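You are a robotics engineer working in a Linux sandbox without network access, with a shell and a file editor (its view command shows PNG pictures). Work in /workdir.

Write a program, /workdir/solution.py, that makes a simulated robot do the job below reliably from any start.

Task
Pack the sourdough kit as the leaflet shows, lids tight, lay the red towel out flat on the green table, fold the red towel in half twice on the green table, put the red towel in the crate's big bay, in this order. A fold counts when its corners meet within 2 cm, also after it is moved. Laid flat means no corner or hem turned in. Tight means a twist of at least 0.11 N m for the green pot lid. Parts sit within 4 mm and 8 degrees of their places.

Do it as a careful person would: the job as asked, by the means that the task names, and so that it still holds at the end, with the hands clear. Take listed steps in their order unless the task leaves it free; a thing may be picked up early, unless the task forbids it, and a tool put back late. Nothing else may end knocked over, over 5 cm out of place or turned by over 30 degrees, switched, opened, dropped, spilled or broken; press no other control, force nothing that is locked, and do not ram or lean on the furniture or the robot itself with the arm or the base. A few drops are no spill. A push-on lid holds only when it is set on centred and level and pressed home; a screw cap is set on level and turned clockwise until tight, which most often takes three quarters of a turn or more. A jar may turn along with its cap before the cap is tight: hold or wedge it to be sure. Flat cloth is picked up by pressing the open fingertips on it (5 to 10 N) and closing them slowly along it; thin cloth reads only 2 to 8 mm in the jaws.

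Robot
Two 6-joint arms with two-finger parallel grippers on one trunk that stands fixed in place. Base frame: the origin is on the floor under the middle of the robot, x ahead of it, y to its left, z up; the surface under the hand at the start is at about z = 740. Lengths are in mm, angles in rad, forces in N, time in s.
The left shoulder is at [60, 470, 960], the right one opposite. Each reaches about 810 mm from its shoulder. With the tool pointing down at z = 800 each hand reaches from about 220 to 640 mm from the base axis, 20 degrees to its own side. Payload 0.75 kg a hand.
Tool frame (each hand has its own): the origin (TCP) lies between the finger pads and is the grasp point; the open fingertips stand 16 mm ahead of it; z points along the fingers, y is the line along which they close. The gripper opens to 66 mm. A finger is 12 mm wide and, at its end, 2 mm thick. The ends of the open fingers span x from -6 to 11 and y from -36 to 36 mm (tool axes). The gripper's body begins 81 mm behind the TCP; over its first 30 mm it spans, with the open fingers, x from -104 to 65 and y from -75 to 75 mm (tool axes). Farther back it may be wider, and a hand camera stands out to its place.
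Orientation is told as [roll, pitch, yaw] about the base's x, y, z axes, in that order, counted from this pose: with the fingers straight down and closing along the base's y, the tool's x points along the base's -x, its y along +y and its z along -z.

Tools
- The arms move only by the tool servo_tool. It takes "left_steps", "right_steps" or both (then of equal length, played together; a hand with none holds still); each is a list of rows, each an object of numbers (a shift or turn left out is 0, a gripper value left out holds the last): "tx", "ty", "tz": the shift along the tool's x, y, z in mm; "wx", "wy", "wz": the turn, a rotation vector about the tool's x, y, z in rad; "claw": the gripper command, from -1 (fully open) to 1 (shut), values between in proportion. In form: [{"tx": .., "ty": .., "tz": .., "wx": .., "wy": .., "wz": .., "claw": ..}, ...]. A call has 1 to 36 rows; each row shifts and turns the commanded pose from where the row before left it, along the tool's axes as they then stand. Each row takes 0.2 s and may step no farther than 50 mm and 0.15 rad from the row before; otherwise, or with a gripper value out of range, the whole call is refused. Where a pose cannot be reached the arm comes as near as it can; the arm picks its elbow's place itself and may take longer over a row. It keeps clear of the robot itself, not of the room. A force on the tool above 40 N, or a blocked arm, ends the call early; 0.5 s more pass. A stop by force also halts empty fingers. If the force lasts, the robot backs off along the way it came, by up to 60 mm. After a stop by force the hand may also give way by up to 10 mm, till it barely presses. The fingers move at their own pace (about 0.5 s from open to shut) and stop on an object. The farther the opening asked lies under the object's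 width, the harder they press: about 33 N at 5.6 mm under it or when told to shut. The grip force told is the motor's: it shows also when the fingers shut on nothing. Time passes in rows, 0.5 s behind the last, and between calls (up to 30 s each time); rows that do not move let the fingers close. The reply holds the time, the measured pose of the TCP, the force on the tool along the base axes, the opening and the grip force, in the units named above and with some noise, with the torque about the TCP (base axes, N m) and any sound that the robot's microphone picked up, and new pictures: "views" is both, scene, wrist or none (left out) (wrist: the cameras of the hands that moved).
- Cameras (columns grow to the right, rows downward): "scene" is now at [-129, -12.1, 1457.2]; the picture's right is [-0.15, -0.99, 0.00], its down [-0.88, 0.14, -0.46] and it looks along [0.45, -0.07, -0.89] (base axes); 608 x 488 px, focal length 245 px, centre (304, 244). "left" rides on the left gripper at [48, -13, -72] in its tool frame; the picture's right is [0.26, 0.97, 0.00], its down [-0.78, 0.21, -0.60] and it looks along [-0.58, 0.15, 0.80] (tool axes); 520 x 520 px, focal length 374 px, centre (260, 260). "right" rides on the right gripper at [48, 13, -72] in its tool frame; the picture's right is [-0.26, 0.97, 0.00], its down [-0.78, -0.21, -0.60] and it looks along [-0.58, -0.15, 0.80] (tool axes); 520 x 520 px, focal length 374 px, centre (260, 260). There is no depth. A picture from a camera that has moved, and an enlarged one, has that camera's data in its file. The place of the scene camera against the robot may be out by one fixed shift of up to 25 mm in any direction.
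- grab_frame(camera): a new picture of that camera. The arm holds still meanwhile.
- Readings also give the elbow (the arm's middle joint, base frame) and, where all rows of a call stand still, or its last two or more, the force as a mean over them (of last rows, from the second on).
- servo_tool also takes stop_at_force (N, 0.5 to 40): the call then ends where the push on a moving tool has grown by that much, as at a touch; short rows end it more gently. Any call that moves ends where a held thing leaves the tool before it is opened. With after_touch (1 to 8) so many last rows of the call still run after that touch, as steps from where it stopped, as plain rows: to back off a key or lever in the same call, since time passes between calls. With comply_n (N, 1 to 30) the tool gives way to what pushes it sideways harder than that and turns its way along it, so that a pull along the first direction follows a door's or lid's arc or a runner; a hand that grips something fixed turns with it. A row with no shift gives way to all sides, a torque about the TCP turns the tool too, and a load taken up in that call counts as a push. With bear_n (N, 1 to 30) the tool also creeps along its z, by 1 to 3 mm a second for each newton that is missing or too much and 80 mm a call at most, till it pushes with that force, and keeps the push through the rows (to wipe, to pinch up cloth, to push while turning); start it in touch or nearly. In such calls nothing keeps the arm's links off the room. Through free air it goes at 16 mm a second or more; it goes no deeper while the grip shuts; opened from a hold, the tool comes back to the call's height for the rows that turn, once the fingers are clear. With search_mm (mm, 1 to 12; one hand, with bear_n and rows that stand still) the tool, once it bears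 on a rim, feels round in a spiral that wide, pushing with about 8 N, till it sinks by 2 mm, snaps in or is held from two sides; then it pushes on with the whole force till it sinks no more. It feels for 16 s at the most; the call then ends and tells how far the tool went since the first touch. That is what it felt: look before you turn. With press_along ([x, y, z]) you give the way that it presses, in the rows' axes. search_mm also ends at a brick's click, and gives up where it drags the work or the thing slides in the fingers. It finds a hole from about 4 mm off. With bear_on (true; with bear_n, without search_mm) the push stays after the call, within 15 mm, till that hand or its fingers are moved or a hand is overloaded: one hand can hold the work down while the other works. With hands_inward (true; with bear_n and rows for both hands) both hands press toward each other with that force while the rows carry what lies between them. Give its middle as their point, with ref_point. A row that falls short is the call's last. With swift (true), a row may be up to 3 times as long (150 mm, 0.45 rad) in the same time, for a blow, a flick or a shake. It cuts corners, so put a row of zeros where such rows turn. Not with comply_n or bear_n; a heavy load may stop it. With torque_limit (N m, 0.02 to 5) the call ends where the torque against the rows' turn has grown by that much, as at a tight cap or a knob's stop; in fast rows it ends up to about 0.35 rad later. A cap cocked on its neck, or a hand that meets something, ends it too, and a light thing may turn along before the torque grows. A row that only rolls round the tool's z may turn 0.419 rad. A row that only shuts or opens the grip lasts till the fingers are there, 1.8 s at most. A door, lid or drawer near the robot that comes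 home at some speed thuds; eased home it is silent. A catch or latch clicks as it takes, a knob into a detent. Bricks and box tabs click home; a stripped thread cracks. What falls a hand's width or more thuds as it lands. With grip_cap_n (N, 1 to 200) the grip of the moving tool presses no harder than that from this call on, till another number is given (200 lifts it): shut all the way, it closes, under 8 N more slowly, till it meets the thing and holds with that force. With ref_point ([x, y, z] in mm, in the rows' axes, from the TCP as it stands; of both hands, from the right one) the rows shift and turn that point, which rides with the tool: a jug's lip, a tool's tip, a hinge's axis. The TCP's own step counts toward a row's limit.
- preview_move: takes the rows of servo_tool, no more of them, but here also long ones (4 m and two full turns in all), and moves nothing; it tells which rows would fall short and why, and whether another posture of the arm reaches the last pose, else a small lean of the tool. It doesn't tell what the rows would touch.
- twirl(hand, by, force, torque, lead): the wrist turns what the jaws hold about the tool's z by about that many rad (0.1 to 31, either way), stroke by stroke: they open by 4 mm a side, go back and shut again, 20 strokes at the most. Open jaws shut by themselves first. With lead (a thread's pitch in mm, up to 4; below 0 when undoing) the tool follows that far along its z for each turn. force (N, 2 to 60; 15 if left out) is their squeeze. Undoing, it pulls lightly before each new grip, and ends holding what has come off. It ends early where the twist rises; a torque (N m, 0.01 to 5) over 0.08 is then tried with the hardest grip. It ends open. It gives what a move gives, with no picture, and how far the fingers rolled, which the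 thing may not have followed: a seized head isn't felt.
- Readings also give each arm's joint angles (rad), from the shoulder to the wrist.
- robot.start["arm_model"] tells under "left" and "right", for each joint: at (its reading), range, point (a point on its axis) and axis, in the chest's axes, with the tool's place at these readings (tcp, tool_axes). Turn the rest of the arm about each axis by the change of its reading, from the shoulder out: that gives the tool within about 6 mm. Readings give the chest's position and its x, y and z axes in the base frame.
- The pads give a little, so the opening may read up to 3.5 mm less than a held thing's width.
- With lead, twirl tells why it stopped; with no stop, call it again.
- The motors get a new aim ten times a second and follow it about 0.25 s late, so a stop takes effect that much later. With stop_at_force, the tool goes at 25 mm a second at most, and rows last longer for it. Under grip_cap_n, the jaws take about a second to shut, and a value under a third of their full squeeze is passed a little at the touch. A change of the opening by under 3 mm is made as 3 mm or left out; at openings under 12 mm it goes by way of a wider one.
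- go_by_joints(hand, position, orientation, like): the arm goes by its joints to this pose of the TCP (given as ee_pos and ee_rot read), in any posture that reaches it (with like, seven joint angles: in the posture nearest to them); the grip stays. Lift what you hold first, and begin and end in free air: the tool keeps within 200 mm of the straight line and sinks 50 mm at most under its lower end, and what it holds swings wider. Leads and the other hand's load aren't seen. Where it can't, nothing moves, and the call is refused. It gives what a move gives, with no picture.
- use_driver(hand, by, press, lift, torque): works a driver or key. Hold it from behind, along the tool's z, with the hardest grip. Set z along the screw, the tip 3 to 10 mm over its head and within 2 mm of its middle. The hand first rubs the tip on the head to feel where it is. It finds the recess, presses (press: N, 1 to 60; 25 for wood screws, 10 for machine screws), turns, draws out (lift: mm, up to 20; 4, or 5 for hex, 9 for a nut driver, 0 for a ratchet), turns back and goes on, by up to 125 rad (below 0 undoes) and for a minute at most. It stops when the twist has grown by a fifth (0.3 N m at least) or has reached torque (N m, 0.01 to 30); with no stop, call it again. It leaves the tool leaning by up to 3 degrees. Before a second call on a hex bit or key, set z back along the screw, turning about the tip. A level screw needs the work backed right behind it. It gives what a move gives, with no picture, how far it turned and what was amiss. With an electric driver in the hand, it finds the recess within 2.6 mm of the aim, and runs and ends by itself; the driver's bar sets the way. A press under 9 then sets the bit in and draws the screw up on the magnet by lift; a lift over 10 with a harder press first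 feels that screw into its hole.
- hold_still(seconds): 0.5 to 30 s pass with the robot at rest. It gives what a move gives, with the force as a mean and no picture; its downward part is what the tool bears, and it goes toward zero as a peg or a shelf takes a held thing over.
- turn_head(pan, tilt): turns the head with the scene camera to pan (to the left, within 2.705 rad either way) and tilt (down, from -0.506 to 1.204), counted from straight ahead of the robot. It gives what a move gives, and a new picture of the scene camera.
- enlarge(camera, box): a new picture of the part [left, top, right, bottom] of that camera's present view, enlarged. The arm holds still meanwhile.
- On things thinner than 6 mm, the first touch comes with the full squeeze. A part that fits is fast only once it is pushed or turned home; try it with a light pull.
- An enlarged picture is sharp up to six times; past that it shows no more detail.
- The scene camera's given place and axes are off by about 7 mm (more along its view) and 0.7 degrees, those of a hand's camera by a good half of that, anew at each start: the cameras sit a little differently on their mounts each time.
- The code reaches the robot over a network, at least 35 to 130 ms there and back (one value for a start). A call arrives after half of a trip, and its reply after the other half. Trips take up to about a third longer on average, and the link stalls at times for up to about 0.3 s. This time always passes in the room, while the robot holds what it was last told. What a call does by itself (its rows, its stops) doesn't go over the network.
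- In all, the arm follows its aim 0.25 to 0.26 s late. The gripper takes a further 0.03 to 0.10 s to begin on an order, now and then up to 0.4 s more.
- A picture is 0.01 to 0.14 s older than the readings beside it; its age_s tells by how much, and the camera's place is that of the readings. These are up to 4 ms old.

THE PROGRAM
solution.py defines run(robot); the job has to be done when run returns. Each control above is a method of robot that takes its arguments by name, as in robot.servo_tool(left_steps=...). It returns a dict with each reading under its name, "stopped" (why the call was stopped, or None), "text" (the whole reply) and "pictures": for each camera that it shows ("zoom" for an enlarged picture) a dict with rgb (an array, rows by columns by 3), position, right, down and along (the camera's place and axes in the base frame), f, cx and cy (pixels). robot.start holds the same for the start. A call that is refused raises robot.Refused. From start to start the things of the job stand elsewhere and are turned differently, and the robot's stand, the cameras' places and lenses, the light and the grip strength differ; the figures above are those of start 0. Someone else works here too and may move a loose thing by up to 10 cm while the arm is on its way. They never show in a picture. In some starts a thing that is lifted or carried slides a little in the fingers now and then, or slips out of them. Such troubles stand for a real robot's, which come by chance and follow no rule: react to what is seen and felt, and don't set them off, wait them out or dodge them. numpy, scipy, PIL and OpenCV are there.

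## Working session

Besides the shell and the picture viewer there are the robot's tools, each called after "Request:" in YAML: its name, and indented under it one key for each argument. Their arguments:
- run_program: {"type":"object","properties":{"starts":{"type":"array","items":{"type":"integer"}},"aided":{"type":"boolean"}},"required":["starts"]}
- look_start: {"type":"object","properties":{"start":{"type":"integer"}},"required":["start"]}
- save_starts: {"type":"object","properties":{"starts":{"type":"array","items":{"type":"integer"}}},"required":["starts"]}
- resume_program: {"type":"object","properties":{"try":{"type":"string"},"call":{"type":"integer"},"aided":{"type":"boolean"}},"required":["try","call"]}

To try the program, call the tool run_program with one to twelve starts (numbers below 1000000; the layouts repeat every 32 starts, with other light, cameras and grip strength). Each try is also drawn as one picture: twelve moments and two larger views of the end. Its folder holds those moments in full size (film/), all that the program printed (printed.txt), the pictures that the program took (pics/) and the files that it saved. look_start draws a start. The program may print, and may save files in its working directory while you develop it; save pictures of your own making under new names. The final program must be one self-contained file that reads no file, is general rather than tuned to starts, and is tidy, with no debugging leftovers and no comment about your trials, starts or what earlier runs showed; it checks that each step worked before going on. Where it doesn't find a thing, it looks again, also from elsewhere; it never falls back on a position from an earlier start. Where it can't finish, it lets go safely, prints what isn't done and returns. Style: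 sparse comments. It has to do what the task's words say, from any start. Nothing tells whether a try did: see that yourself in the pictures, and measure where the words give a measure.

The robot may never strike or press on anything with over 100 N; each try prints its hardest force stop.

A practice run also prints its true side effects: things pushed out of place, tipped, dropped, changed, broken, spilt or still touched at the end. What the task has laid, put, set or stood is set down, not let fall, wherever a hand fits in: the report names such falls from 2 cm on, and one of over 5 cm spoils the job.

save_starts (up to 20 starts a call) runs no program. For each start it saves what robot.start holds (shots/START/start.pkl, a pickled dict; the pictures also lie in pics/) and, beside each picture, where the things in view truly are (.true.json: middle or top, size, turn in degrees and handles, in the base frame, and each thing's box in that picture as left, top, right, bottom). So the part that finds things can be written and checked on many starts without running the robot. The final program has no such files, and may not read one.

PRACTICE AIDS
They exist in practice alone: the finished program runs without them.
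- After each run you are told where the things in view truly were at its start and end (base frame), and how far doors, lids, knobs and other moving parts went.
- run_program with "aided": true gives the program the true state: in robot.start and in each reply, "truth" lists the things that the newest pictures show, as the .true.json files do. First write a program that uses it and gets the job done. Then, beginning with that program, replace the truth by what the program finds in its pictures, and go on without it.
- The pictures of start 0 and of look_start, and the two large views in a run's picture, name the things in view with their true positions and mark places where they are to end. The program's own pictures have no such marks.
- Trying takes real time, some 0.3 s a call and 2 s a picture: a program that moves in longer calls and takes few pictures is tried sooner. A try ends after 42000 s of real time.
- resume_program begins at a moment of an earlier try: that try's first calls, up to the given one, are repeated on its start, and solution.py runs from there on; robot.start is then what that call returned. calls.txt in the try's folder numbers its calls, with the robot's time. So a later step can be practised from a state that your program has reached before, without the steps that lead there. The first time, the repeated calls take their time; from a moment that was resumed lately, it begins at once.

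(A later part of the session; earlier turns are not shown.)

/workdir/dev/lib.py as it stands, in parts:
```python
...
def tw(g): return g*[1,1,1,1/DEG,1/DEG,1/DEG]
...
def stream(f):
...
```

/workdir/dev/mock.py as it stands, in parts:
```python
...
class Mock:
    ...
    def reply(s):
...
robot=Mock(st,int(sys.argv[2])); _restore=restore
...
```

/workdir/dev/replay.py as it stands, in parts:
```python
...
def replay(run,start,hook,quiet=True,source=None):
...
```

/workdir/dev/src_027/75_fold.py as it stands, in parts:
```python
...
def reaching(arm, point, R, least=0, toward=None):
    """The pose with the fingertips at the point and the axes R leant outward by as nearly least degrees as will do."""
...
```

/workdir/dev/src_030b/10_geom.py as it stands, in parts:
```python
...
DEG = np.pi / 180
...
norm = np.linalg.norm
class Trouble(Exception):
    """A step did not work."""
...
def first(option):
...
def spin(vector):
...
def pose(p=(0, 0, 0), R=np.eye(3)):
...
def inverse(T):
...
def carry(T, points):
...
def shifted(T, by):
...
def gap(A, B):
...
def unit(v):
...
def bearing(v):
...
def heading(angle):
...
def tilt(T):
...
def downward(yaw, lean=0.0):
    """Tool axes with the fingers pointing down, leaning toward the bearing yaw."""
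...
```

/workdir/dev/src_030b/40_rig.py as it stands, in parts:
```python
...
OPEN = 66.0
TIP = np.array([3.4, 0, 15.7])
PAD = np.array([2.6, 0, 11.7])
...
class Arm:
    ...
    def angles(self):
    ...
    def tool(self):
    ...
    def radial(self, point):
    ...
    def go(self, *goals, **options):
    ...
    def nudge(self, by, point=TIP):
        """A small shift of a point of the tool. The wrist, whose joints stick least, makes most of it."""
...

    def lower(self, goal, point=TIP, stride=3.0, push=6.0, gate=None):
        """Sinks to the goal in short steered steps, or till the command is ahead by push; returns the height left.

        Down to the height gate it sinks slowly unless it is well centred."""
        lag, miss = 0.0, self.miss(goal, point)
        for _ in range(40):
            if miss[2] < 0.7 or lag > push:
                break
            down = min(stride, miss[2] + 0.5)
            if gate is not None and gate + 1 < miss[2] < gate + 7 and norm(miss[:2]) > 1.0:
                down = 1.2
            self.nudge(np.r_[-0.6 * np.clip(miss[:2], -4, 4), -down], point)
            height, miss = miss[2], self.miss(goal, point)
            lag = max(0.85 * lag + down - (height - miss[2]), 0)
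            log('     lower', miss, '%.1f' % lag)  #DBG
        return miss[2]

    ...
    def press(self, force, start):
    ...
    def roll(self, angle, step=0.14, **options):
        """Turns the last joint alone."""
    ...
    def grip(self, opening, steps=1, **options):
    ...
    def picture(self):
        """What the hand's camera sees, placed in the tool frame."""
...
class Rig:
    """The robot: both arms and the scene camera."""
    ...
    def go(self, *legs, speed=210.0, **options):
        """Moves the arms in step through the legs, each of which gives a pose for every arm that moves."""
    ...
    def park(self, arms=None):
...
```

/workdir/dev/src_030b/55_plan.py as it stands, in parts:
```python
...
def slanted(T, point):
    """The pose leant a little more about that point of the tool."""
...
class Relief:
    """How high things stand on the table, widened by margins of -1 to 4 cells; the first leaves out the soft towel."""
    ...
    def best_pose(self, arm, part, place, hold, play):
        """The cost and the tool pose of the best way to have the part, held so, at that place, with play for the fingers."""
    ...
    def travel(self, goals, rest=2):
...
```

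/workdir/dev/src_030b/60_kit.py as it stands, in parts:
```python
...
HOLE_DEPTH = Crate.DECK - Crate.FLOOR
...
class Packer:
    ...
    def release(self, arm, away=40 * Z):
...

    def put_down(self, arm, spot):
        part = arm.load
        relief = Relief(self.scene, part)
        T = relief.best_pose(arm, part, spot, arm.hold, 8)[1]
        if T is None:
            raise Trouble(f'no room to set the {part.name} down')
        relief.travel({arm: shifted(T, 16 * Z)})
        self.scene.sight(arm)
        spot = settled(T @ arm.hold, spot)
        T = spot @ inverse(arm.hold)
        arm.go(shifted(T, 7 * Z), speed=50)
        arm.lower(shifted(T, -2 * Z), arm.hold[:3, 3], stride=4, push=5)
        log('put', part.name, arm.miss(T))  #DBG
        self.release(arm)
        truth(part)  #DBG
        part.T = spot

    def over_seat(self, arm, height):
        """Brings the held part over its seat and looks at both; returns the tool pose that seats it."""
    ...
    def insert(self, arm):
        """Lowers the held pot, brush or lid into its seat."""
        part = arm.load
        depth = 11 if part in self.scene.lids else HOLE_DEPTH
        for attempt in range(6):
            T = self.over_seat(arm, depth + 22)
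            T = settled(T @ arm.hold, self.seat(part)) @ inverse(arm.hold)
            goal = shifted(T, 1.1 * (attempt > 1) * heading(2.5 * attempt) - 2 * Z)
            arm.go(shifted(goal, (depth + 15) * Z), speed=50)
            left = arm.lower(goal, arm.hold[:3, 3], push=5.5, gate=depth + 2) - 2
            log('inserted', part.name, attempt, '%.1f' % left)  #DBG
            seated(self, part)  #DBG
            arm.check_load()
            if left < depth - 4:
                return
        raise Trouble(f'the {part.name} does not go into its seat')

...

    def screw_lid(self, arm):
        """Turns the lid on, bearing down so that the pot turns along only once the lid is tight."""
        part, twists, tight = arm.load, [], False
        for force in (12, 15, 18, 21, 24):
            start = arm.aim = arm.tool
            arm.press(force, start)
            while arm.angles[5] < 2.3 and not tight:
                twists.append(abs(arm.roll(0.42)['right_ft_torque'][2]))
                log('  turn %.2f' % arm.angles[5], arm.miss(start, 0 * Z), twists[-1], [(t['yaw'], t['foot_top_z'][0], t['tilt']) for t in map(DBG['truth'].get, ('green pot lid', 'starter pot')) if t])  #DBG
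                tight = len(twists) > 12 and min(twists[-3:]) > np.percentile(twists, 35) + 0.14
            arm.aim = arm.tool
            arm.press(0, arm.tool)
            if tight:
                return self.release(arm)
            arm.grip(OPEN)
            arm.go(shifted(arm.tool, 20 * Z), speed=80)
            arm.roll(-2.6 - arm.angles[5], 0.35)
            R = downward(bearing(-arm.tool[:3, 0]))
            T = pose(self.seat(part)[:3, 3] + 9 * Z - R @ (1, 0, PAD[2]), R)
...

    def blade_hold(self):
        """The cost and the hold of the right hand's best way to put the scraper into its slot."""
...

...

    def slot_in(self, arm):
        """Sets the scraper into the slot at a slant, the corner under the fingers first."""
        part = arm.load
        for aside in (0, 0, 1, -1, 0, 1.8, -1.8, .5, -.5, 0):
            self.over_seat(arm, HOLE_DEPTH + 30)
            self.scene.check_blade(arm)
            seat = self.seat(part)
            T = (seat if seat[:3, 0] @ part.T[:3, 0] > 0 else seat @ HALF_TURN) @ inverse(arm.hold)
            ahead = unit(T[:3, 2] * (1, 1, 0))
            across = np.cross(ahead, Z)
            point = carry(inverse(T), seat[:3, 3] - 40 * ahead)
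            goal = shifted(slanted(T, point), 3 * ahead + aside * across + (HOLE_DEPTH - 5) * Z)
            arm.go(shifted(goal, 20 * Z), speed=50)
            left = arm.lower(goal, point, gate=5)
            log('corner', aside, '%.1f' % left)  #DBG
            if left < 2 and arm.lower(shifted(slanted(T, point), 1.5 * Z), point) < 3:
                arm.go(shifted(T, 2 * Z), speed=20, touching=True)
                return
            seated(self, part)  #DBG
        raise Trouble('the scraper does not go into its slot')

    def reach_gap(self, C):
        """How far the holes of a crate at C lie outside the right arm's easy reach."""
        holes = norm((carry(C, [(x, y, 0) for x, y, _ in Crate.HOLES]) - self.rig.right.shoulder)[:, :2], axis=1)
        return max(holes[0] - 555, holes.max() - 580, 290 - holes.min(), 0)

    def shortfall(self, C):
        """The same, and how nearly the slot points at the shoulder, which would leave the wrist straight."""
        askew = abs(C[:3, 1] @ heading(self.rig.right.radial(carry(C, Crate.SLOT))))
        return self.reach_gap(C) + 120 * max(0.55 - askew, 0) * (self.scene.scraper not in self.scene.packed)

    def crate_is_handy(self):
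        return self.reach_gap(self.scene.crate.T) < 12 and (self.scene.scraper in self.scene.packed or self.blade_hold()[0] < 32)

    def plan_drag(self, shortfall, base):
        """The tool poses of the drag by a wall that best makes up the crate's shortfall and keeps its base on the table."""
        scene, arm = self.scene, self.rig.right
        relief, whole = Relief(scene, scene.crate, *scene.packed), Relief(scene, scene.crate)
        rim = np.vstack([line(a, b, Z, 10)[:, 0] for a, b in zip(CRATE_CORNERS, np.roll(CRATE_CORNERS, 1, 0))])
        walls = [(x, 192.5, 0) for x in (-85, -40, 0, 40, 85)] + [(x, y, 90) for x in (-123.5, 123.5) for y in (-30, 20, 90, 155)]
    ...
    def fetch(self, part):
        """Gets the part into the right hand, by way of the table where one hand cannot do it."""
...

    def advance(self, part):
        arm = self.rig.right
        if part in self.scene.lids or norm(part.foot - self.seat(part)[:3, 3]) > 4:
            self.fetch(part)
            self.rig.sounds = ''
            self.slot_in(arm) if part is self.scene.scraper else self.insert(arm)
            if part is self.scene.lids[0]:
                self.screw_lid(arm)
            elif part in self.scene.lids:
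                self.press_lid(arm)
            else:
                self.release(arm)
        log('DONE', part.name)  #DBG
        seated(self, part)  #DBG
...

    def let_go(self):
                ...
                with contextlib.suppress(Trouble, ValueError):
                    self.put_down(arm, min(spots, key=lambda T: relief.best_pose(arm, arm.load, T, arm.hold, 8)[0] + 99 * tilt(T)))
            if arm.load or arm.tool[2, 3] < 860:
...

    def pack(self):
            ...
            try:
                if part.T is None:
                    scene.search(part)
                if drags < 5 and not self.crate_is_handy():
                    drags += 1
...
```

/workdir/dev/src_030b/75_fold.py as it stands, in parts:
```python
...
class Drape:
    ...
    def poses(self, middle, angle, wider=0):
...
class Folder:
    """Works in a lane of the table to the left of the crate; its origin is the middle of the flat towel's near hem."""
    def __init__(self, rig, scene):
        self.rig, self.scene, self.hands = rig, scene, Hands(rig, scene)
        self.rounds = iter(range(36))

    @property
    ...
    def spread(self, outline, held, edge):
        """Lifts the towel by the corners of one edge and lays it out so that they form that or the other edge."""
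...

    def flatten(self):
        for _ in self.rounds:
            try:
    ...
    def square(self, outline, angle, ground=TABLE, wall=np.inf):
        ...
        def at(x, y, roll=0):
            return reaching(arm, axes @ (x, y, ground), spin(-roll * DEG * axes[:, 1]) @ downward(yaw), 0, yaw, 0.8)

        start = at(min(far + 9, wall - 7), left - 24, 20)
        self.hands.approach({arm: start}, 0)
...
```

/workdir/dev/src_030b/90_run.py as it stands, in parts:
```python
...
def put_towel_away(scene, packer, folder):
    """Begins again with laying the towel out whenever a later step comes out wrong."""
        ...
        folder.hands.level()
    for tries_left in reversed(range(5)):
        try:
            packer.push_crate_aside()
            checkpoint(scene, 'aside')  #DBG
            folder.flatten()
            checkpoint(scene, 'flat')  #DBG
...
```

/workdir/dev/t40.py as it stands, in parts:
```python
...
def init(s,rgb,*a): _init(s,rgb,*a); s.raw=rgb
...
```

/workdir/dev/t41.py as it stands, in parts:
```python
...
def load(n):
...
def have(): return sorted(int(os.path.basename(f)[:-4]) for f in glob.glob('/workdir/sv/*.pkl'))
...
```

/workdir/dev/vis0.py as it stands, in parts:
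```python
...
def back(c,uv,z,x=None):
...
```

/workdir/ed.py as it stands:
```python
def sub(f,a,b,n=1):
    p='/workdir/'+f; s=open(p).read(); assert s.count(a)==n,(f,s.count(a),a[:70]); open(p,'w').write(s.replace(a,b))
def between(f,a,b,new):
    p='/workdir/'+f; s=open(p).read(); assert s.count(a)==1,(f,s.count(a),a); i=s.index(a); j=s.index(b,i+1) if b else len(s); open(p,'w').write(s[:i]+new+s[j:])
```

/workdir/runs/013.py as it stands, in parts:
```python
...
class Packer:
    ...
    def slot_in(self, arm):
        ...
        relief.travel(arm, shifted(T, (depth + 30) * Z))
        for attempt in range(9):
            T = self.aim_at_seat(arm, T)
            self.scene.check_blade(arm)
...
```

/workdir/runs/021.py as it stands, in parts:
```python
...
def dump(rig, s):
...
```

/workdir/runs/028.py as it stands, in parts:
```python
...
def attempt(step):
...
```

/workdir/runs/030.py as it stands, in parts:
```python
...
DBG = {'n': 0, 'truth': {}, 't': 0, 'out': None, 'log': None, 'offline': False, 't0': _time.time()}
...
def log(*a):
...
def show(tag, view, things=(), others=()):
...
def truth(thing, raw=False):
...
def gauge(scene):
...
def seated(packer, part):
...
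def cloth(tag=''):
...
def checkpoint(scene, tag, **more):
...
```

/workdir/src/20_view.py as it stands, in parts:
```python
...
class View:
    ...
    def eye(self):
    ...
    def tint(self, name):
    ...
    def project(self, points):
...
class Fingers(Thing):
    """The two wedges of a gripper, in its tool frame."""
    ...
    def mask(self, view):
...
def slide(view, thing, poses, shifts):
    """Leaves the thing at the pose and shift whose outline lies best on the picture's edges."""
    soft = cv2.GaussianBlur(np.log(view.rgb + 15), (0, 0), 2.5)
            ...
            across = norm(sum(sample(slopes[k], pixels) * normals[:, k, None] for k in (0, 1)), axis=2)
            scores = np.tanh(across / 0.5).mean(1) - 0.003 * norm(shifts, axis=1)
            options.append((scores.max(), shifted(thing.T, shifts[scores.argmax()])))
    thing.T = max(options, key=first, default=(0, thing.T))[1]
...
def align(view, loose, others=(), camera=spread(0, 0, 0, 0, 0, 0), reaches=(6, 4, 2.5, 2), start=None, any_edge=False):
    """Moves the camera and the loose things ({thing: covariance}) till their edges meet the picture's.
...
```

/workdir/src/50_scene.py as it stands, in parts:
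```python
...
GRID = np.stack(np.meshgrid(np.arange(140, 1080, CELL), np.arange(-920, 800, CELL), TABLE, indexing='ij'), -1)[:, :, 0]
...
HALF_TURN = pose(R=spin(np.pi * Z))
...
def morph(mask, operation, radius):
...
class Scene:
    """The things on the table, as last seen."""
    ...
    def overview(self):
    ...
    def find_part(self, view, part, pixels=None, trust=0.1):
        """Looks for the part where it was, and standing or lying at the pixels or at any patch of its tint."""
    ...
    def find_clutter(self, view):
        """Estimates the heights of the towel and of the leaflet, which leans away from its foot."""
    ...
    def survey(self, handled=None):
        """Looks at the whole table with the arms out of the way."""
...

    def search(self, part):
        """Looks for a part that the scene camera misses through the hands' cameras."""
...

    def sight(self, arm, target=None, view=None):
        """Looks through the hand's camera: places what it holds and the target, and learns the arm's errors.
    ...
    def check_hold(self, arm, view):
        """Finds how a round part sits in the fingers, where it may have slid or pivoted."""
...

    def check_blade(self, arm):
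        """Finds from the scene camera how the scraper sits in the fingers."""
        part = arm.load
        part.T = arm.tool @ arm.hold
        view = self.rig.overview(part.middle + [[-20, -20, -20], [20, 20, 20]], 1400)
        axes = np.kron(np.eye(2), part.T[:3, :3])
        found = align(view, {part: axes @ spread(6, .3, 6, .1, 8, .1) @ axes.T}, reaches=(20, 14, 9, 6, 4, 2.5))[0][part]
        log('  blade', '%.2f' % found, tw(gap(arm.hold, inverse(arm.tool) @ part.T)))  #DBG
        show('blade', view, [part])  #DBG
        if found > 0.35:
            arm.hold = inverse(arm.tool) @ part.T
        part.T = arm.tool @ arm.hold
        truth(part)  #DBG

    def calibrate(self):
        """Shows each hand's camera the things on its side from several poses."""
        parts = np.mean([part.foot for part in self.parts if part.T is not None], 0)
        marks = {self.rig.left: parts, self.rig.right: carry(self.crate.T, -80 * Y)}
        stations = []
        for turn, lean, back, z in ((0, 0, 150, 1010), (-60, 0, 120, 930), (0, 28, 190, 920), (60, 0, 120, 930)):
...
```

View /workdir/v/a.png

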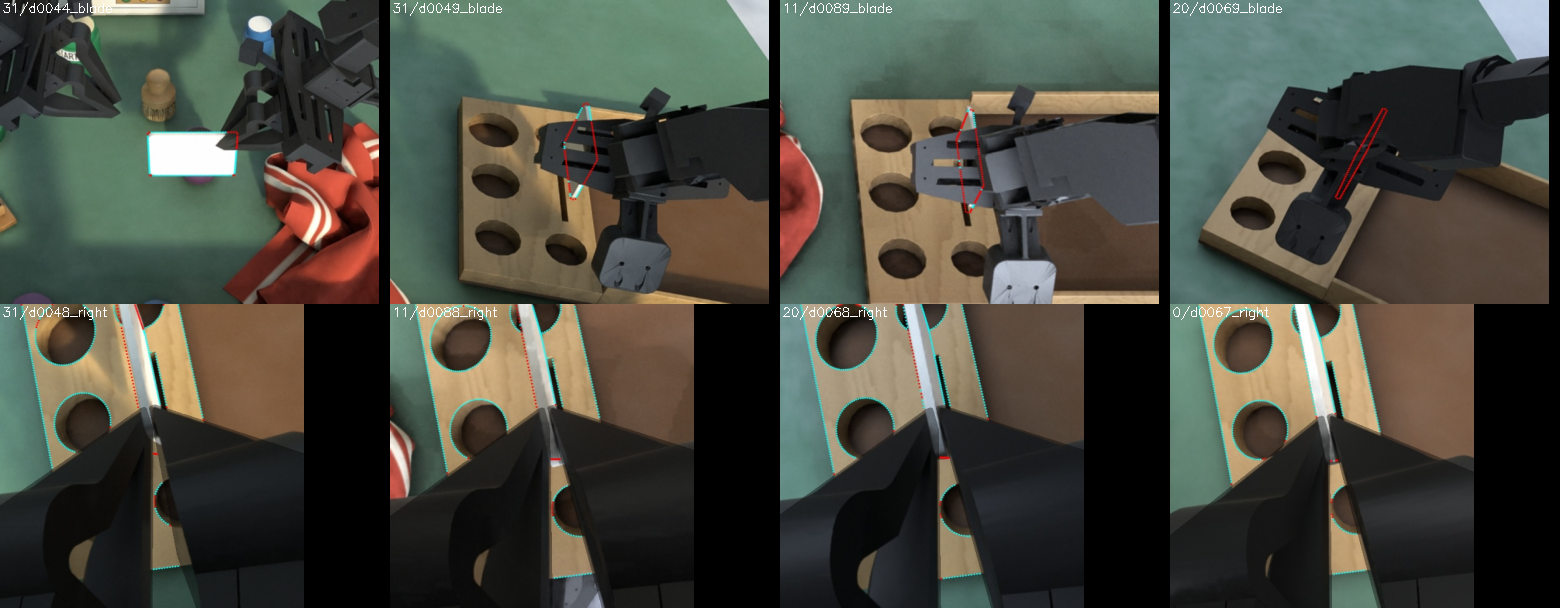

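```bash
cd /workdir && python3 - <<'E'
from ed import *
# lower: no stop in free air
sub('src/40_rig.py','''    def lower(self, goal, point=TIP, stride=3.0, push=6.0, gate=None):
        """Sinks to the goal in short steered steps, or till the command is ahead by push; returns the height left.

        Down to the height gate it sinks slowly unless it is well centred."""
        lag, miss = 0.0, self.miss(goal, point)
        for _ in range(40):
            if miss[2] < 0.7 or lag > push:
                break
            down = min(stride, miss[2] + 0.5)
            if gate is not None and gate + 1 < miss[2] < gate + 7 and norm(miss[:2]) > 1.0:
                down = 1.2
''','''    def lower(self, goal, point=TIP, stride=3.0, push=6.0, gate=np.inf):
        """Sinks to the goal in short steered steps, or till the command is ahead by push; returns the height left.

        Above the height gate only friction holds it up, and just there it sinks slowly unless it is well centred."""
        lag, miss = 0.0, self.miss(goal, point)
        for _ in range(40):
            if miss[2] < 0.7 or lag > push + 7 * (miss[2] > gate + 1):
                break
            down = min(stride, miss[2] + 0.5)
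            if gate + 1 < miss[2] < gate + 7 and norm(miss[:2]) > 1.0:
                down = 1.2
''')
sub('src/40_rig.py','''            lag = max(0.85 * lag + down - (height - miss[2]), 0)
''','''            lag = 0 if height > gate + 1 >= miss[2] else max(0.85 * lag + down - (height - miss[2]), 0)
''')
# slide: pivot penalty
sub('src/20_view.py','''    """Leaves the thing at the pose and shift whose outline lies best on the picture's edges."""''','''    """Leaves the thing at the pose and shift whose outline lies best on the picture's edges; the middle pose is likeliest."""''')
sub('src/20_view.py','''            scores = np.tanh(across / 0.5).mean(1) - 0.003 * norm(shifts, axis=1)
''','''            turn = norm(gap(poses[len(poses) // 2], thing.T)[3:])
            scores = np.tanh(across / 0.5).mean(1) - 0.003 * norm(shifts, axis=1) - 0.25 * turn
''')
between('src/50_scene.py','    def check_blade(self, arm):','    def calibrate','''    def check_blade(self, arm):
        """Finds from the scene camera how the scraper sits in the fingers; tells whether enough of it shows."""
        part, fits = arm.load, []
        part.T = arm.tool @ arm.hold
        view = self.rig.overview(part.middle + [[-20, -20, -20], [20, 20, 20]], 1400)
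        axes = np.kron(np.eye(2), part.T[:3, :3])
        for angle in range(-30, 31, 10):
            part.T = arm.tool @ pose(PAD, spin(angle * DEG * Y)) @ pose(-PAD) @ arm.hold
            found = align(view, {part: axes @ spread(6, .3, 6, .1, 8, .1) @ axes.T}, reaches=(20, 14, 9, 6, 4, 2.5))[0][part]
            fits.append((found - abs(angle) / 250, inverse(arm.tool) @ part.T))
        found, hold = max(fits, key=first)
        part.T = arm.tool @ hold; log('  blade', '%.2f' % found, tw(gap(arm.hold, hold))); show('blade', view, [part])  #DBG
        if found > 0.35:
            arm.hold = hold
        part.T = arm.tool @ arm.hold
        truth(part)  #DBG
        return found > 0.35

''')
between('src/50_scene.py','    def search(self, part):','    def sight(','''    def search(self):
        """Looks for the parts that the scene camera misses through the hands' cameras."""
        for (x, y), arm in itertools.product(((300, 330), (270, 60), (480, 220), (480, 520)), self.rig.arms):
            missing = [part for part in self.parts if part.T is None]
            if not missing:
                return
            spot = np.array([x, arm.sign * y, 1030])
            self.rig.park([other for other in self.rig.arms if other is not arm])
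            arm.go(reaching(arm, spot, downward(arm.radial(spot))), rest=2)
            view = arm.picture()
            Fingers(arm.width).mask(view)
            view.T = arm.tool @ arm.mount
            for part in missing:
                self.find_part(view, part)
            show('search', view, self.known, self.known)  #DBG

''')
sub('src/60_kit.py','''                if part.T is None:
                    scene.search(part)
''','''                scene.search()
                if part.T is None:
                    raise Trouble(f'the {part.name} is nowhere to be seen')
''')
between('src/60_kit.py','    def put_down(self, arm, spot):','        self.scene.sight(arm)\n','''    def over_spot(self, relief, arm, spot):
        """The cost and the tool pose of having the load just over the spot, even if the fingertips stand out below it."""
        return relief.best_pose(arm, arm.load, shifted(spot, 8 * Z), arm.hold, 8)

    def put_down(self, arm, spot):
        part = arm.load
        relief = Relief(self.scene, part)
        T = self.over_spot(relief, arm, spot)[1]
        if T is None:
            raise Trouble(f'no room to set the {part.name} down')
        relief.travel({arm: shifted(T, 8 * Z)})
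''')
sub('src/60_kit.py',"key=lambda T: relief.best_pose(arm, arm.load, T, arm.hold, 8)[0] + 99 * tilt(T)","key=lambda T: self.over_spot(relief, arm, T)[0] + 99 * tilt(T)")
sub('src/60_kit.py',"for attempt in range(6):\n            T = self.over_seat","for attempt in range(9):\n            T = self.over_seat")
sub('src/60_kit.py',"1.1 * (attempt > 1) * heading(2.5 * attempt)","1.4 * (attempt % 4 > 0) * heading(2.3 * attempt + 0.6)")
between('src/60_kit.py','    def screw_lid(self, arm):','    def blade_hold','''    def regrip_lid(self, arm, part):
        """Takes the lid on its pot anew, with the hand upright and turned back."""
        arm.grip(OPEN)
        arm.go(shifted(arm.tool, 20 * Z), speed=80)
        arm.roll(-2.6 - arm.angles[5], 0.35)
        R = downward(bearing(-arm.tool[:3, 0]))
        T = pose(self.seat(part)[:3, 3] + 9 * Z - R @ (1, 0, PAD[2]), R)
        arm.go(shifted(T, 14 * Z), speed=60)
        arm.lower(T, stride=4, push=12)
        log('  regrasp', arm.miss(T))  #DBG
        arm.grip(0, 3)

    def screw_lid(self, arm):
        """Turns the lid on, bearing down so that the pot turns along only once the lid is tight."""
        part, twists, tight = arm.load, [], False
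        for force in (12, 15, 18, 21, 24):
            if twists or tilt(arm.tool) < 176 * DEG or arm.angles[5] > 2:
                self.regrip_lid(arm, part)
            start = arm.aim = arm.tool
            arm.press(force, start)
            while arm.angles[5] < 2.3 and not tight:
                twists.append(abs(arm.roll(0.42)['right_ft_torque'][2]))
                log('  turn %.2f' % arm.angles[5], arm.miss(start, 0 * Z), twists[-1], arm.width, [(t['yaw'], t['foot_top_z'][0], t['tilt']) for t in map(DBG['truth'].get, ('green pot lid', 'starter pot')) if t])  #DBG
                tight = len(twists) > 12 and min(twists[-3:]) > np.percentile(twists, 35) + 0.14
            arm.aim = arm.tool
            arm.press(0, arm.tool)
            if tight:
                break
        self.release(arm)
        if not tight:
            raise Trouble(f'the {part.name} does not come tight')

''')
between('src/60_kit.py','    def slot_in(self, arm):','    def reach_gap','''    def slot_in(self, arm):
        """Sets the scraper into the slot at a slant, the corner under the fingers first."""
        part, in_view = arm.load, arm.tool
        for aside in (0, 0, 1, -1, 0, 1.8, -1.8, .5, -.5, 0):
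            self.over_seat(arm, HOLE_DEPTH + 30)
            seen = self.scene.check_blade(arm)
            seat = self.seat(part)
            T = (seat if seat[:3, 0] @ part.T[:3, 0] > 0 else seat @ HALF_TURN) @ inverse(arm.hold)
            ahead = unit(T[:3, 2] * (1, 1, 0))
            across = np.cross(ahead, Z)
            point = carry(inverse(T), seat[:3, 3] - 40 * ahead)
            goal = shifted(slanted(T, point), 3 * ahead + aside * across + (HOLE_DEPTH - 5) * Z)
            arm.go(shifted(goal, 20 * Z), speed=50)
            left = arm.lower(goal, point, gate=6)
            log('corner', aside, '%.1f' % left)  #DBG
            if left < 2 and arm.lower(shifted(slanted(T, point), 1.5 * Z), point) < 3:
                arm.go(shifted(T, 2 * Z), speed=20, touching=True)
                return
            seated(self, part)  #DBG
            if not seen:
                Relief(self.scene, part).travel({arm: in_view})
                self.scene.check_blade(arm)
        raise Trouble('the scraper does not go into its slot')

    def feel_blade(self, arm):
        """Shuts the fingers just over the slot, where they meet the scraper only if it stands askew."""
        part = arm.load
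        self.release(arm)
        T = shifted(arm.tool, carry(self.seat(part), (part.height + 7.5) * Z) - arm.tip)
        arm.go(shifted(T, 14 * Z), speed=60)
        arm.lower(T, push=12)
        arm.grip(0, 2)
        askew = arm.width > 1
        log('felt', arm.miss(T), arm.width)  #DBG
        self.release(arm)
        if askew:
            raise Trouble('the scraper stands askew in its slot')

''')
between('src/60_kit.py','    def advance(self, part):',"        log('DONE'",'''    def advance(self, part):
        arm, lids = self.rig.right, self.scene.lids
        if part is self.scene.scraper:
            self.fetch(part)
            self.slot_in(arm)
            self.feel_blade(arm)
        elif part in lids or norm(part.foot - self.seat(part)[:3, 3]) > 4:
            self.fetch(part)
            self.rig.sounds = ''
            self.insert(arm)
            finish = self.screw_lid if part is lids[0] else self.press_lid if part in lids else self.release
            finish(arm)
''')
# towel
sub('src/75_fold.py',"downward(yaw), 0, yaw, 0.8)","downward(yaw), 0, yaw, 0.5)")
sub('src/75_fold.py','''        start = at(min(far + 9, wall - 7), left - 24, 20)''','''        far = min(far, wall - 5)
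        start = at(min(far + 9, wall - 7), left - 24, 20)''')
E
python3 build.py; grep -h "grip_width" -m1 runs/028_start0/calls.txt | head -2; python3 - <<'E'
import pickle,numpy as np
exec(open('/workdir/dev/lib.py').read())
w=[]
for s in (0,5,11,31):
  for nm,k,r,t in stream(f'028_start{s}'):
    if nm=='servo_tool' and k.get('right_steps',[{}])[-1].get('claw')==1 and r['right_grip_width']<2: w.append(r['right_grip_width'])
print(w)
E
```

```text
[0.0, 0.0, 0.0, 0.0, 0.0, 0.0, 0.0, 0.0, 0.0, 0.0, 0.0, 0.0, 0.0]
```

```bash
cd /workdir && python3 - <<'E'
from ed import *
between('src/40_rig.py','        lag, miss = 0.0, self.miss(goal, point)','        return miss[2]','''        lag, behind, miss = 0.0, 0.0, self.miss(goal, point)
        while miss[2] > 0.7 and lag <= push and behind < 24:
            slow = gate < miss[2] < gate + 6 and norm(miss[:2]) > 1.0
            down = 1.2 if slow else min(stride, miss[2] + 0.5)
            self.nudge(np.r_[-0.6 * np.clip(miss[:2], -4, 4), -down], point)
            height, miss = miss[2], self.miss(goal, point)
            short = down - (height - miss[2])
            lag, behind = max(0.85 * lag + short, 0) * (miss[2] < gate), behind + short
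            log('     lower', miss, '%.1f %.1f' % (lag, behind))  #DBG
''')
sub('src/60_kit.py',"gate=depth + 2) - 2","gate=depth + 3.5) - 2")
sub('src/60_kit.py',"arm.lower(goal, point, gate=6)","arm.lower(goal, point, gate=9)")
E
grep -h "lower" runs/028_start{0,5,11,31}/out.txt | python3 -c "
import sys,re,numpy as np
# total shortfall per lower() sequence
prev=None;S=[];cur=0;pl=0
for l in sys.stdin:
    n=int(l.split()[0]); lag=float(l.split()[-1])
    if prev is None or n!=prev+1: S.append(cur); cur=0; pl=0
    cur+=lag-.85*pl; pl=lag; prev=n
print(np.percentile(S,(50,75,90,97,100)))
"; python3 build.py; timeout 500 python3 dev/kmock.py 3 2>&1 | tail -5 | cut -c1-250
```

```text
[ 3.125    7.76     9.5025  15.55015 17.62   ]
  File "/workdir/src/60_kit.py", line 533, in pack
    raise Trouble('not packed: ' + ', '.join(part.name for part in scene.parts if part not in scene.packed))
x.Trouble: not packed: scraper, brush, green pot, yellow pot, purple pot, blue pot, green lid, yellow lid, purple lid, blue lid

time 3081.4000000000315
```

```bash
cd /workdir && cat dev/kmock.py | cut -c1-260
```

```text
# kinematic kit mock: catches Python errors and strain
__name__='x'; exec(open('/workdir/dev/t13.py').read()); exec(open('/workdir/dev/ident.py').read()); exec(open('/workdir/dev/x2.py').read())
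class K:
    class Refused(Exception): pass
    def __init__(s,rig,scene): s.rig,s.scene=rig,scene; s.cmd={a.side:a.command.copy() for a in rig.arms}; s.w={'left':66.,'right':66.}; s.t=0; s.n=0; s.q={}
    def servo_tool(s,left_steps=(),right_steps=(),**k):
        assert 0<max(len(left_steps),len(right_steps))<=36
        r={'stopped':None,'heard':'snap'}; hard={}
        for a,rows in zip(s.rig.arms,(left_steps,right_steps)):
            h=a.side
            for row in list(rows)+[{}]:
                s.cmd[h]=s.cmd[h]@nudged(pose(),np.array([row.get(x,0) for x in ROW_KEYS],float))
                q=backward(a.shoulder,s.cmd[h]); w=weight_moments(q); q=q+2.9*w/1000; fr=np.array([4,3.6+1.15*abs(w[1]),7,2.2,1.8,5])/1000; s.q[h]=np.clip(s.q.get(h,q),q-fr,q+fr); T=forward(a.shoulder,s.q[h])[0]; hard[h]=max(hard.get(h,0),a.strain(T))
                if 'claw' in row:
                    g=[p.girth(inverse(T)@p.T) for p in s.scene.known[1:] if norm(p.middle-carry(T,TIP))<50 and s.w[h]>p.girth(inverse(T)@p.T)-1]
                    s.w[h]=max([(1-row['claw'])*33]+g[-1:])
            s.n+=len(rows)>0 and list(rows[0])==['wz']
            r.update({h+'_ee_pos':T[:3,3],h+'_ee_rot':Rotation.from_matrix(T[:3,:3]@downward(0).T).as_euler('xyz'),h+'_grip_width':s.w[h],h+'_ft_force':[0,0,0],h+'_ft_torque':[0,0,.4*(s.n>22)]})
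        s.t+=.6+.2*max(len(left_steps),len(right_steps)); r['time_s']=s.t
        if max(hard.values())>.95: print('   STRAIN %.2f'%max(hard.values()),[f.name for f in _tb.extract_stack()[2:-2]][1:5])
        return r
_record=lambda *a:None
def log(*a):
    if not a[0].startswith((' ','taking','took','corner','inserted','put','hop','DONE','dra')): print(*a)
for i in map(int,sys.argv[1:]):
    rig,s,p=world(i); rig.robot=K(rig,s); DBG['drops']=dict(DROPS.get(i,{})); print('=====',i)
    def survey(*a):
        rig.park()
        for part in s.parts:
            if part.T is None:
                at=next(p.free_spots(Relief(s),60))[:3,3] if DROPS[i][part.name][0]!='bay' else carry(s.crate.T,[0,20,5]); fallen=part.height>20; part.T=part.posed(at+(part.width if fallen else part.height)/2*Z,i,fallen)
    def sight(arm,*a):
        if arm.load: arm.load.T=arm.tool@arm.hold
        return collections.defaultdict(lambda:1)
    s.survey,s.sight,s.check_blade=survey,sight,sight
    def drag(sf,base=.9*CRATE_CORNERS,old=p.drag_crate):
        path=p.plan_drag(sf,base); old(sf,base); s.crate.T=path[-1]@inverse(path[0])@s.crate.T; s.follow_crate()
    p.drag_crate=drag
    attempt(p.pack); attempt(p.set_rest_aside); attempt(p.push_crate_aside); attempt(p.put_rest_back); print('time',rig.robot.t)
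```

```bash
cd /workdir && python3 - <<'E'
from ed import *
sub('dev/kmock.py',"if norm(p.middle-carry(T,TIP))<50 and","if norm(p.middle-carry(T,TIP))<50 and carry(T,TIP)[2]<p.top+1 and")
E
export OMP_NUM_THREADS=1; (timeout 550 python3 dev/kmock.py 3 5 6 7 9 > /tmp/a0.txt 2>&1 & timeout 550 python3 dev/kmock.py 12 16 17 18 21 >/tmp/a1.txt 2>&1; wait); cat /tmp/a0.txt /tmp/a1.txt | uniq -c | cut -c1-150 | head -60
```

```text
      1 ===== 3
      1 handover [-0.   -0.   -0.01] 0 0
      1 felt [ 1.02 -0.01 -0.02] 0.0
      1 time 708.3999999999975
      1 ===== 5
      1 DROP scraper free tilt 70
      1 TROUBLE the scraper slipped out of the fingers
      1 handover [-0. -0. -0.] 0.02385272227719088 0
      1 felt [0.04 0.01 0.2 ] 0.0
      1 DROP purple pot free tilt 22
      1 TROUBLE the purple pot slipped out of the fingers
      1    STRAIN 1.09 ['place_crate', 'survey', 'park', 'follow']
      1 time 770.3999999999967
      1 ===== 6
      1 handover [-0.   -0.   -0.01] 0 0
      1 felt [0.03 0.01 0.47] 0.0
      1    STRAIN 1.09 ['place_crate', 'survey', 'park', 'follow']
      1 time 757.3999999999969
      1 ===== 7
      1 handover [-0.   -0.   -0.01] 0 0
      1 felt [ 0.01 -0.   -0.5 ] 0.0
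      1 time 700.7999999999977
      1 ===== 9
      1 handover [-0.   -0.   -0.01] 0 0
      1 felt [ 0.01  0.   -0.5 ] 0.0
      1    STRAIN 1.09 ['place_crate', 'survey', 'park', 'follow']
      1 time 717.999999999997
      1 ===== 12
      1 handover [-0.   -0.   -0.01] 0 0
      1 felt [ 0.03  0.03 -0.5 ] 0.0
      1 time 701.9999999999983
      1 ===== 16
      1 handover [-0.   -0.   -0.01] 0 0
      1 felt [ 0.95  0.51 -0.06] 0.0
      1    STRAIN 0.97 ['place_crate', 'drag', 'drag_crate', 'release']
      1    STRAIN 1.09 ['place_crate', 'survey', 'park', 'follow']
      1 time 847.1999999999954
      1 ===== 17
      1 handover [-0.   -0.   -0.01] 0 0
      1 felt [ 0.02  0.01 -0.27] 0.0
      1    STRAIN 0.97 ['advance', 'fetch', 'put_down', 'lower']
      1    STRAIN 0.97 ['advance', 'fetch', 'put_down', 'release']
      1    STRAIN 1.09 ['advance', 'fetch', 'take', 'take']
      1    STRAIN 1.09 ['place_crate', 'survey', 'park', 'follow']
      1 time 766.9999999999965
      1 ===== 18
      1 handover [-0.   -0.   -0.01] 0 0
      1 felt [ 0.01  0.   -0.5 ] 0.0
      1    STRAIN 0.96 ['place_crate', 'survey', 'park', 'follow']
      1 time 786.3999999999963
      1 ===== 21
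      1 handover [-0.   -0.   -0.01] 0 0
      1 felt [ 0.03 -0.    0.7 ] 0.0
      4    STRAIN 0.97 ['advance', 'fetch', 'take', 'take']
      1    STRAIN 1.09 ['place_crate', 'survey', 'park', 'follow']
      1 time 741.7999999999969
```

```bash
cd /workdir/dev && cat > t60.py <<'E'
import sys,pickle,cv2,numpy as np,types
from replay import *
N={'__name__':'n'}; exec(open('/workdir/dev/lib.py').read(),N); msgs=[]; N['log']=lambda *a:a[0].strip() in('hold','blade') and msgs.append(a)
run=sys.argv[1]
for start,last in [map(int,a.split(':')) for a in sys.argv[2:]]:
    def hook(G):
        V=G['View']; init=V.__init__; S=G['Scene']; ch,cb=S.check_hold,S.check_blade; L=[]
        def i2(s,rgb,*a): init(s,rgb,*a); s.raw=rgb; L[:]=[s]
        V.__init__=i2; ns=N['Scene'](None)
        def twin(arm,hold,v):
            w=N['View'](v.raw,v.T,v.f,v.centre+.5); w.clear=v.clear
            return types.SimpleNamespace(load=next(p for p in ns.parts if p.name==arm.load.name),hold=hold,tool=arm.tool),w
        def rep(arm,a):
            d=G['tw'](G['gap'](arm.hold,a.hold))
            if np.abs(d).max()>1.5 or 'blade' in msgs[-1][0]: print(start,G['DBG']['n'],*msgs[-1],'diff %.1f'%np.abs(d).max(),file=sys.stderr)
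        def f2(s,arm,view):
            h=arm.hold; r=ch(s,arm,view); a,w=twin(arm,h,view); ns.check_hold(a,w); rep(arm,a); return r
        def f3(s,arm):
            h=arm.hold; cb(s,arm); a,w=twin(arm,h,L[0]); ns.rig=types.SimpleNamespace(overview=lambda *a:w); ns.check_blade(a); rep(arm,a)
        S.check_hold,S.check_blade=f2,f3
        def stop(*a,**k): raise End
        rec=G['record']; G['record']=lambda *a:(rec(*a),G['DBG']['n']>last and stop())
    replay(run,start,hook)
E
export OMP_NUM_THREADS=1; time (timeout 400 python3 t60.py 028 0:345 13:80 > /dev/null 2>/tmp/a0.txt & timeout 400 python3 t60.py 028 31:60 11:95 20:75 5:180 >/dev/null 2>/tmp/a1.txt; wait); cat /tmp/a0.txt /tmp/a1.txt | tr -s ' '
cat > /tmp/l.py <<'E'
__name__='x'; exec(open('/workdir/dev/t41.py').read())
for n in have():
    s,v,T=load(n); a=s.leaflet>0
    v.maps['white']=v.tint('grey') * np.clip(v.rgb[..., 1] / 40 - 2, 0, 1); s.find_clutter(v); b=s.leaflet>0
    print(n,int(v.light),b.sum(),(a^b).sum(),end=' | ')
E
python3 /tmp/l.py
```

```text
0 55 blade 0.79 [-0.1 0.1 0.2 -0. -0.5 -0. ] diff 0.0
0 64 blade 0.79 [-0.8 -0. -1.6 0. -0.4 -0. ] diff 0.0
0 68 blade 0.77 [-2.4 -0. 1.1 -0. -0.1 -0. ] diff 0.0
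13 58 blade 0.79 [ 0.9 -0.1 -0.4 0.1 -0.2 0.1] diff 0.0
13 67 blade 0.78 [-3.2 0.1 -0.8 -0. -0.8 -0. ] diff 0.0
13 71 blade 0.75 [-4.6 0. 1.4 -0. -1.9 0. ] diff 0.1
31 35 blade 0.81 [ 1.8 -0. 0. 0. 0.1 0. ] diff 0.0
31 44 blade 0.81 [-1.3 -0. -0.1 -0. 0.1 -0. ] diff 0.0
31 49 blade 0.31 [ 2.9 -0. 5.2 -0. -0.3 0. ] diff 0.0
11 75 blade 0.81 [ 1.7 0.1 -0.6 0. -0.2 0. ] diff 0.0
11 84 blade 0.80 [-1.4 -0.1 -2.1 -0. -0.3 -0. ] diff 0.0
11 89 blade 0.16 [-1.2 -0.1 14.9 -0. 17.7 -0. ] diff 0.0
20 55 blade 0.79 [-1.2 -0. 0.5 0. -2.7 0. ] diff 0.0
20 64 blade 0.76 [-0.2 0.2 -3.4 -0.1 -0.2 -0.1] diff 0.0
20 69 blade 0.00 [ 0. 0. -0. 0. -0. -0.] diff 0.0
5 82 blade 0.32 [-4.5 -0. 1.1 -0. -0.6 0. ] diff 0.0
5 91 blade 0.40 [ 3.8 0. -3.3 0. 0.3 0. ] diff 0.0
5 94 blade 0.39 [-0. -0. -0. 0. 0. 0.] diff 0.0
5 103 blade 0.32 [ 1.1 0. -2.4 0. 0.1 -0. ] diff 0.0
5 108 blade 0.29 [-14.4 -0. -13.6 -0. -0.3 -0. ] diff 0.0
5 177 hold brush 0.77 [-1. 0.1 -3.2 0.2 -1.2 -0. ] diff 3.2
0 95 11137 36 | 1 136 7821 3008 | 2 81 12007 42 | 3 85 9615 7 | 4 71 10899 50 | 5 86 12959 50 | 8 96 11761 52 | 10 132 9379 243 | 11 98 11845 17 | 13 125 7917 2842 | 14 79 9907 236 | 15 100 10511 0 | 19 116 12195 0 | 20 103 8651 2341 | 22 107 11383 968 | 24 107 9630 9 | 25 100 10082 9 | 31 105 10309 3 | 
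real	0m52.559s
user	1m33.634s
sys	0m1.102s
```

```bash
cd /workdir/dev && cat > /tmp/l.py <<'E'
__name__='x'; exec(open('/workdir/dev/t41.py').read())
R=[]
for n in (1,13,20):
    s,v,T=load(n); a=s.leaflet>0; I=np.uint8(v.rgb[...,::-1]).copy()
    v.maps['white']=v.tint('grey') * np.clip(v.rgb[..., 1] / 40 - 2, 0, 1); s.find_clutter(v); b=s.leaflet>0
    for m,c in ((a,(0,255,255)),(b,(255,0,0))):
        for p in v.project(GRID[m&~morph(m,cv2.MORPH_ERODE,1)]): cv2.circle(I,tuple(map(int,p)),3,c,-1)
    R.append(cv2.resize(I,(700,int(700*I.shape[0]/I.shape[1])),interpolation=3)[:260])
H=cv2.resize(cv2.imread('/workdir/runs/028_start0/d0338_hold.jpg'),(780,780))
cv2.imwrite('/workdir/v/a.png',np.hstack([np.vstack(R),H]))
E
python3 /tmp/l.py
```

```text
(no output)
```

View /workdir/v/a.png

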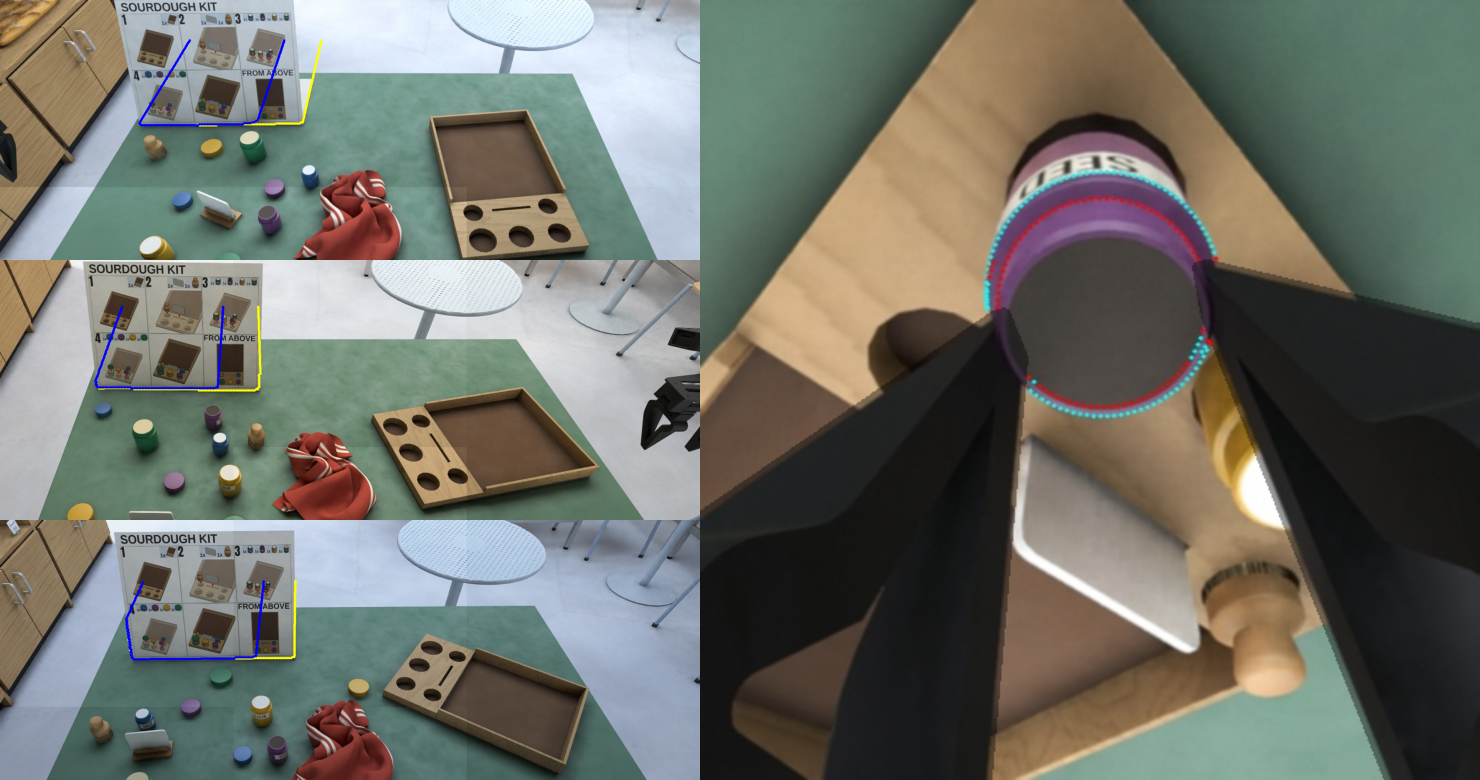

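```bash
cd /workdir && python3 - <<'E'
from ed import *
sub('src/20_view.py','''on the picture's edges; the middle pose is likeliest."""''','''on the picture's edges."""''')
sub('src/20_view.py','''            turn = norm(gap(poses[len(poses) // 2], thing.T)[3:])
            scores = np.tanh(across / 0.5).mean(1) - 0.003 * norm(shifts, axis=1) - 0.25 * turn
''','''            scores = np.tanh(across / 0.5).mean(1) - 0.003 * norm(shifts, axis=1)
''')
between('src/50_scene.py','        part = arm.load\n        pivoted','        part.T = arm.tool @ arm.hold\n        return found\n','''        part, fits = arm.load, []
        pivoted = [pose(PAD, spin(angle * DEG * Y)) @ pose(-PAD) @ arm.hold for angle in range(-24, 25, 3)]
        for poses in ([arm.hold], pivoted):
            slide(view, part, poses, np.array([[x, 0, z] for x in range(-8, 9) for z in range(-8, 11)]))
            found = align(view, {part: spread(2, 1, 2, 2, 3, 1)}, reaches=(7, 5, 3, 2, 2), any_edge=True)[0][part]
            fits.append((found, part.T))
        found, hold = max(fits, key=first)
        part.T = hold; log('  hold', part.name, '%.2f' % found, tw(gap(arm.hold, part.T)), '%.2f %.2f' % (fits[0][0], fits[1][0])); show('hold', view, [part])  #DBG
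        if found > 0.6:
            arm.hold = hold
''')
E
cd dev; export OMP_NUM_THREADS=1; time (timeout 400 python3 t60.py 028 0:345 > /dev/null 2>/tmp/a0.txt & timeout 400 python3 t60.py 028 31:475 >/dev/null 2>/tmp/a1.txt; wait); cat /tmp/a0.txt /tmp/a1.txt | tr -s ' ' | grep -v blade
```

```text
0 319 hold purple pot 0.84 [-3.9 0.3 -2.2 0. 0.1 -0. ] 0.84 0.76 diff 4.2
31 469 hold green lid 0.91 [-2.7 -0.1 -9.5 -0.9 26.2 -0.1] 0.42 0.91 diff 26.2
real	0m32.428s
user	1m2.268s
sys	0m0.973s
```

```bash
cd /workdir && python3 - <<'E'
from ed import *
sub('src/75_fold.py',"        self.rounds = iter(range(36))\n","")
sub('src/75_fold.py',"    def flatten(self):\n        for _ in self.rounds:","    def flatten(self, deadline):\n        while self.rig.reply['time_s'] < deadline:")
sub('src/90_run.py',"    for tries_left in reversed(range(5)):\n","    deadline = scene.rig.reply['time_s'] + PATIENCE\n    for tries_left in reversed(range(5)):\n")
sub('src/90_run.py',"folder.flatten()","folder.flatten(deadline)")
sub('src/90_run.py',"the job\n\ndef put","the job\n\nPATIENCE = 1500.0  # seconds after which the towel is not begun again\n\n\ndef put")
E
cp dev/x2.py dev/x2_028.py; cat > dev/x11.py <<'E'
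def run(robot):
    _pickle.dump(robot.start, open('start.pkl', 'wb'))
    rig = Rig(robot); s = Scene(rig); p, f = Packer(rig, s), Folder(rig, s)
    DBG.update(cap=165 * 60); real = lambda: _time.time() - DBG['t0']
    try:
        s.survey(); gauge(s); s.calibrate()
        if not attempt(p.pack): attempt(p.let_go); s.parts = list(s.packed)
        log('PACKED', len(s.packed), 'real %.0f' % real()); checkpoint(s, 'packed')
        for k in range(3):
            log('TOWEL', attempt(lambda: put_towel_away(s, p, f)), 'real %.0f' % real())
            s.survey(); cloth('END')
            for part in s.parts: seated(p, part)
            if real() > DBG['cap'] - 3600: break
        attempt(p.let_go); attempt(p.put_rest_back)
    except Cap: log('CAP')
E
cat dev/x9.py | head -30; python3 dev/mock.py runs/021_start10/ck_0172_flat.pkl 0 dev/x9.py | grep -v "moved True" | tail -30 | cut -c1-200
```

```text
def run(robot):
    global TWO_LAYERS
    rig, s, more = restore(robot); f = Folder(rig, s); p = Packer(rig, s)
    s.pots, s.lids, s.packed = [], [], [s.scraper, s.brush]
    extra = []
    if DBG['offline']:
        s.survey = lambda *a: None; TWO_LAYERS = 1; P0 = robot.P.copy()
        def sp(h, e): f.spread(f.look(), h, e); robot.P[:] = P0
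        if 0: extra = [lambda h=h, e=e: sp(h, e) for h, e in ((NEAR, NEAR), (FAR, FAR), (FAR, NEAR), (NEAR, FAR))]
    def fetch():
        if DBG['offline']: s.crate.T = standing((410, -228), 0.1)
        else: s.survey(); p.fetch_crate()
    for step in [f.hands.level] + extra + [f.flatten, f.fold_lengthwise, f.fold_across, fetch, f.stow]:
        log('STEP', step.__name__)
        try: step()
        except Trouble as e: log('TROUBLE', e)
RESUME mock 0
STEP level
level left -0.29 [[np.float64(740.017295171876), np.float64(740.2645459342639)], [np.float64(740.3685852178468), np.float64(740.0937482870567)]] [376.3  213.09 741.99]
level right 0.14 [[np.float64(740.017295171876), np.float64(740.2645459342639)], [np.float64(740.3685852178468), np.float64(740.0937482870567)]] [ 347.77 -122.8   742.  ]
STEP flattenTraceback (most recent call last):
  File "/workdir/dev/mock.py", line 71, in <module>
    run(robot); print('time',robot.t)
    ~~~^^^^^^^
  File "<string>", line 15, in run
TypeError: Folder.flatten() missing 1 required positional argument: 'deadline'
```

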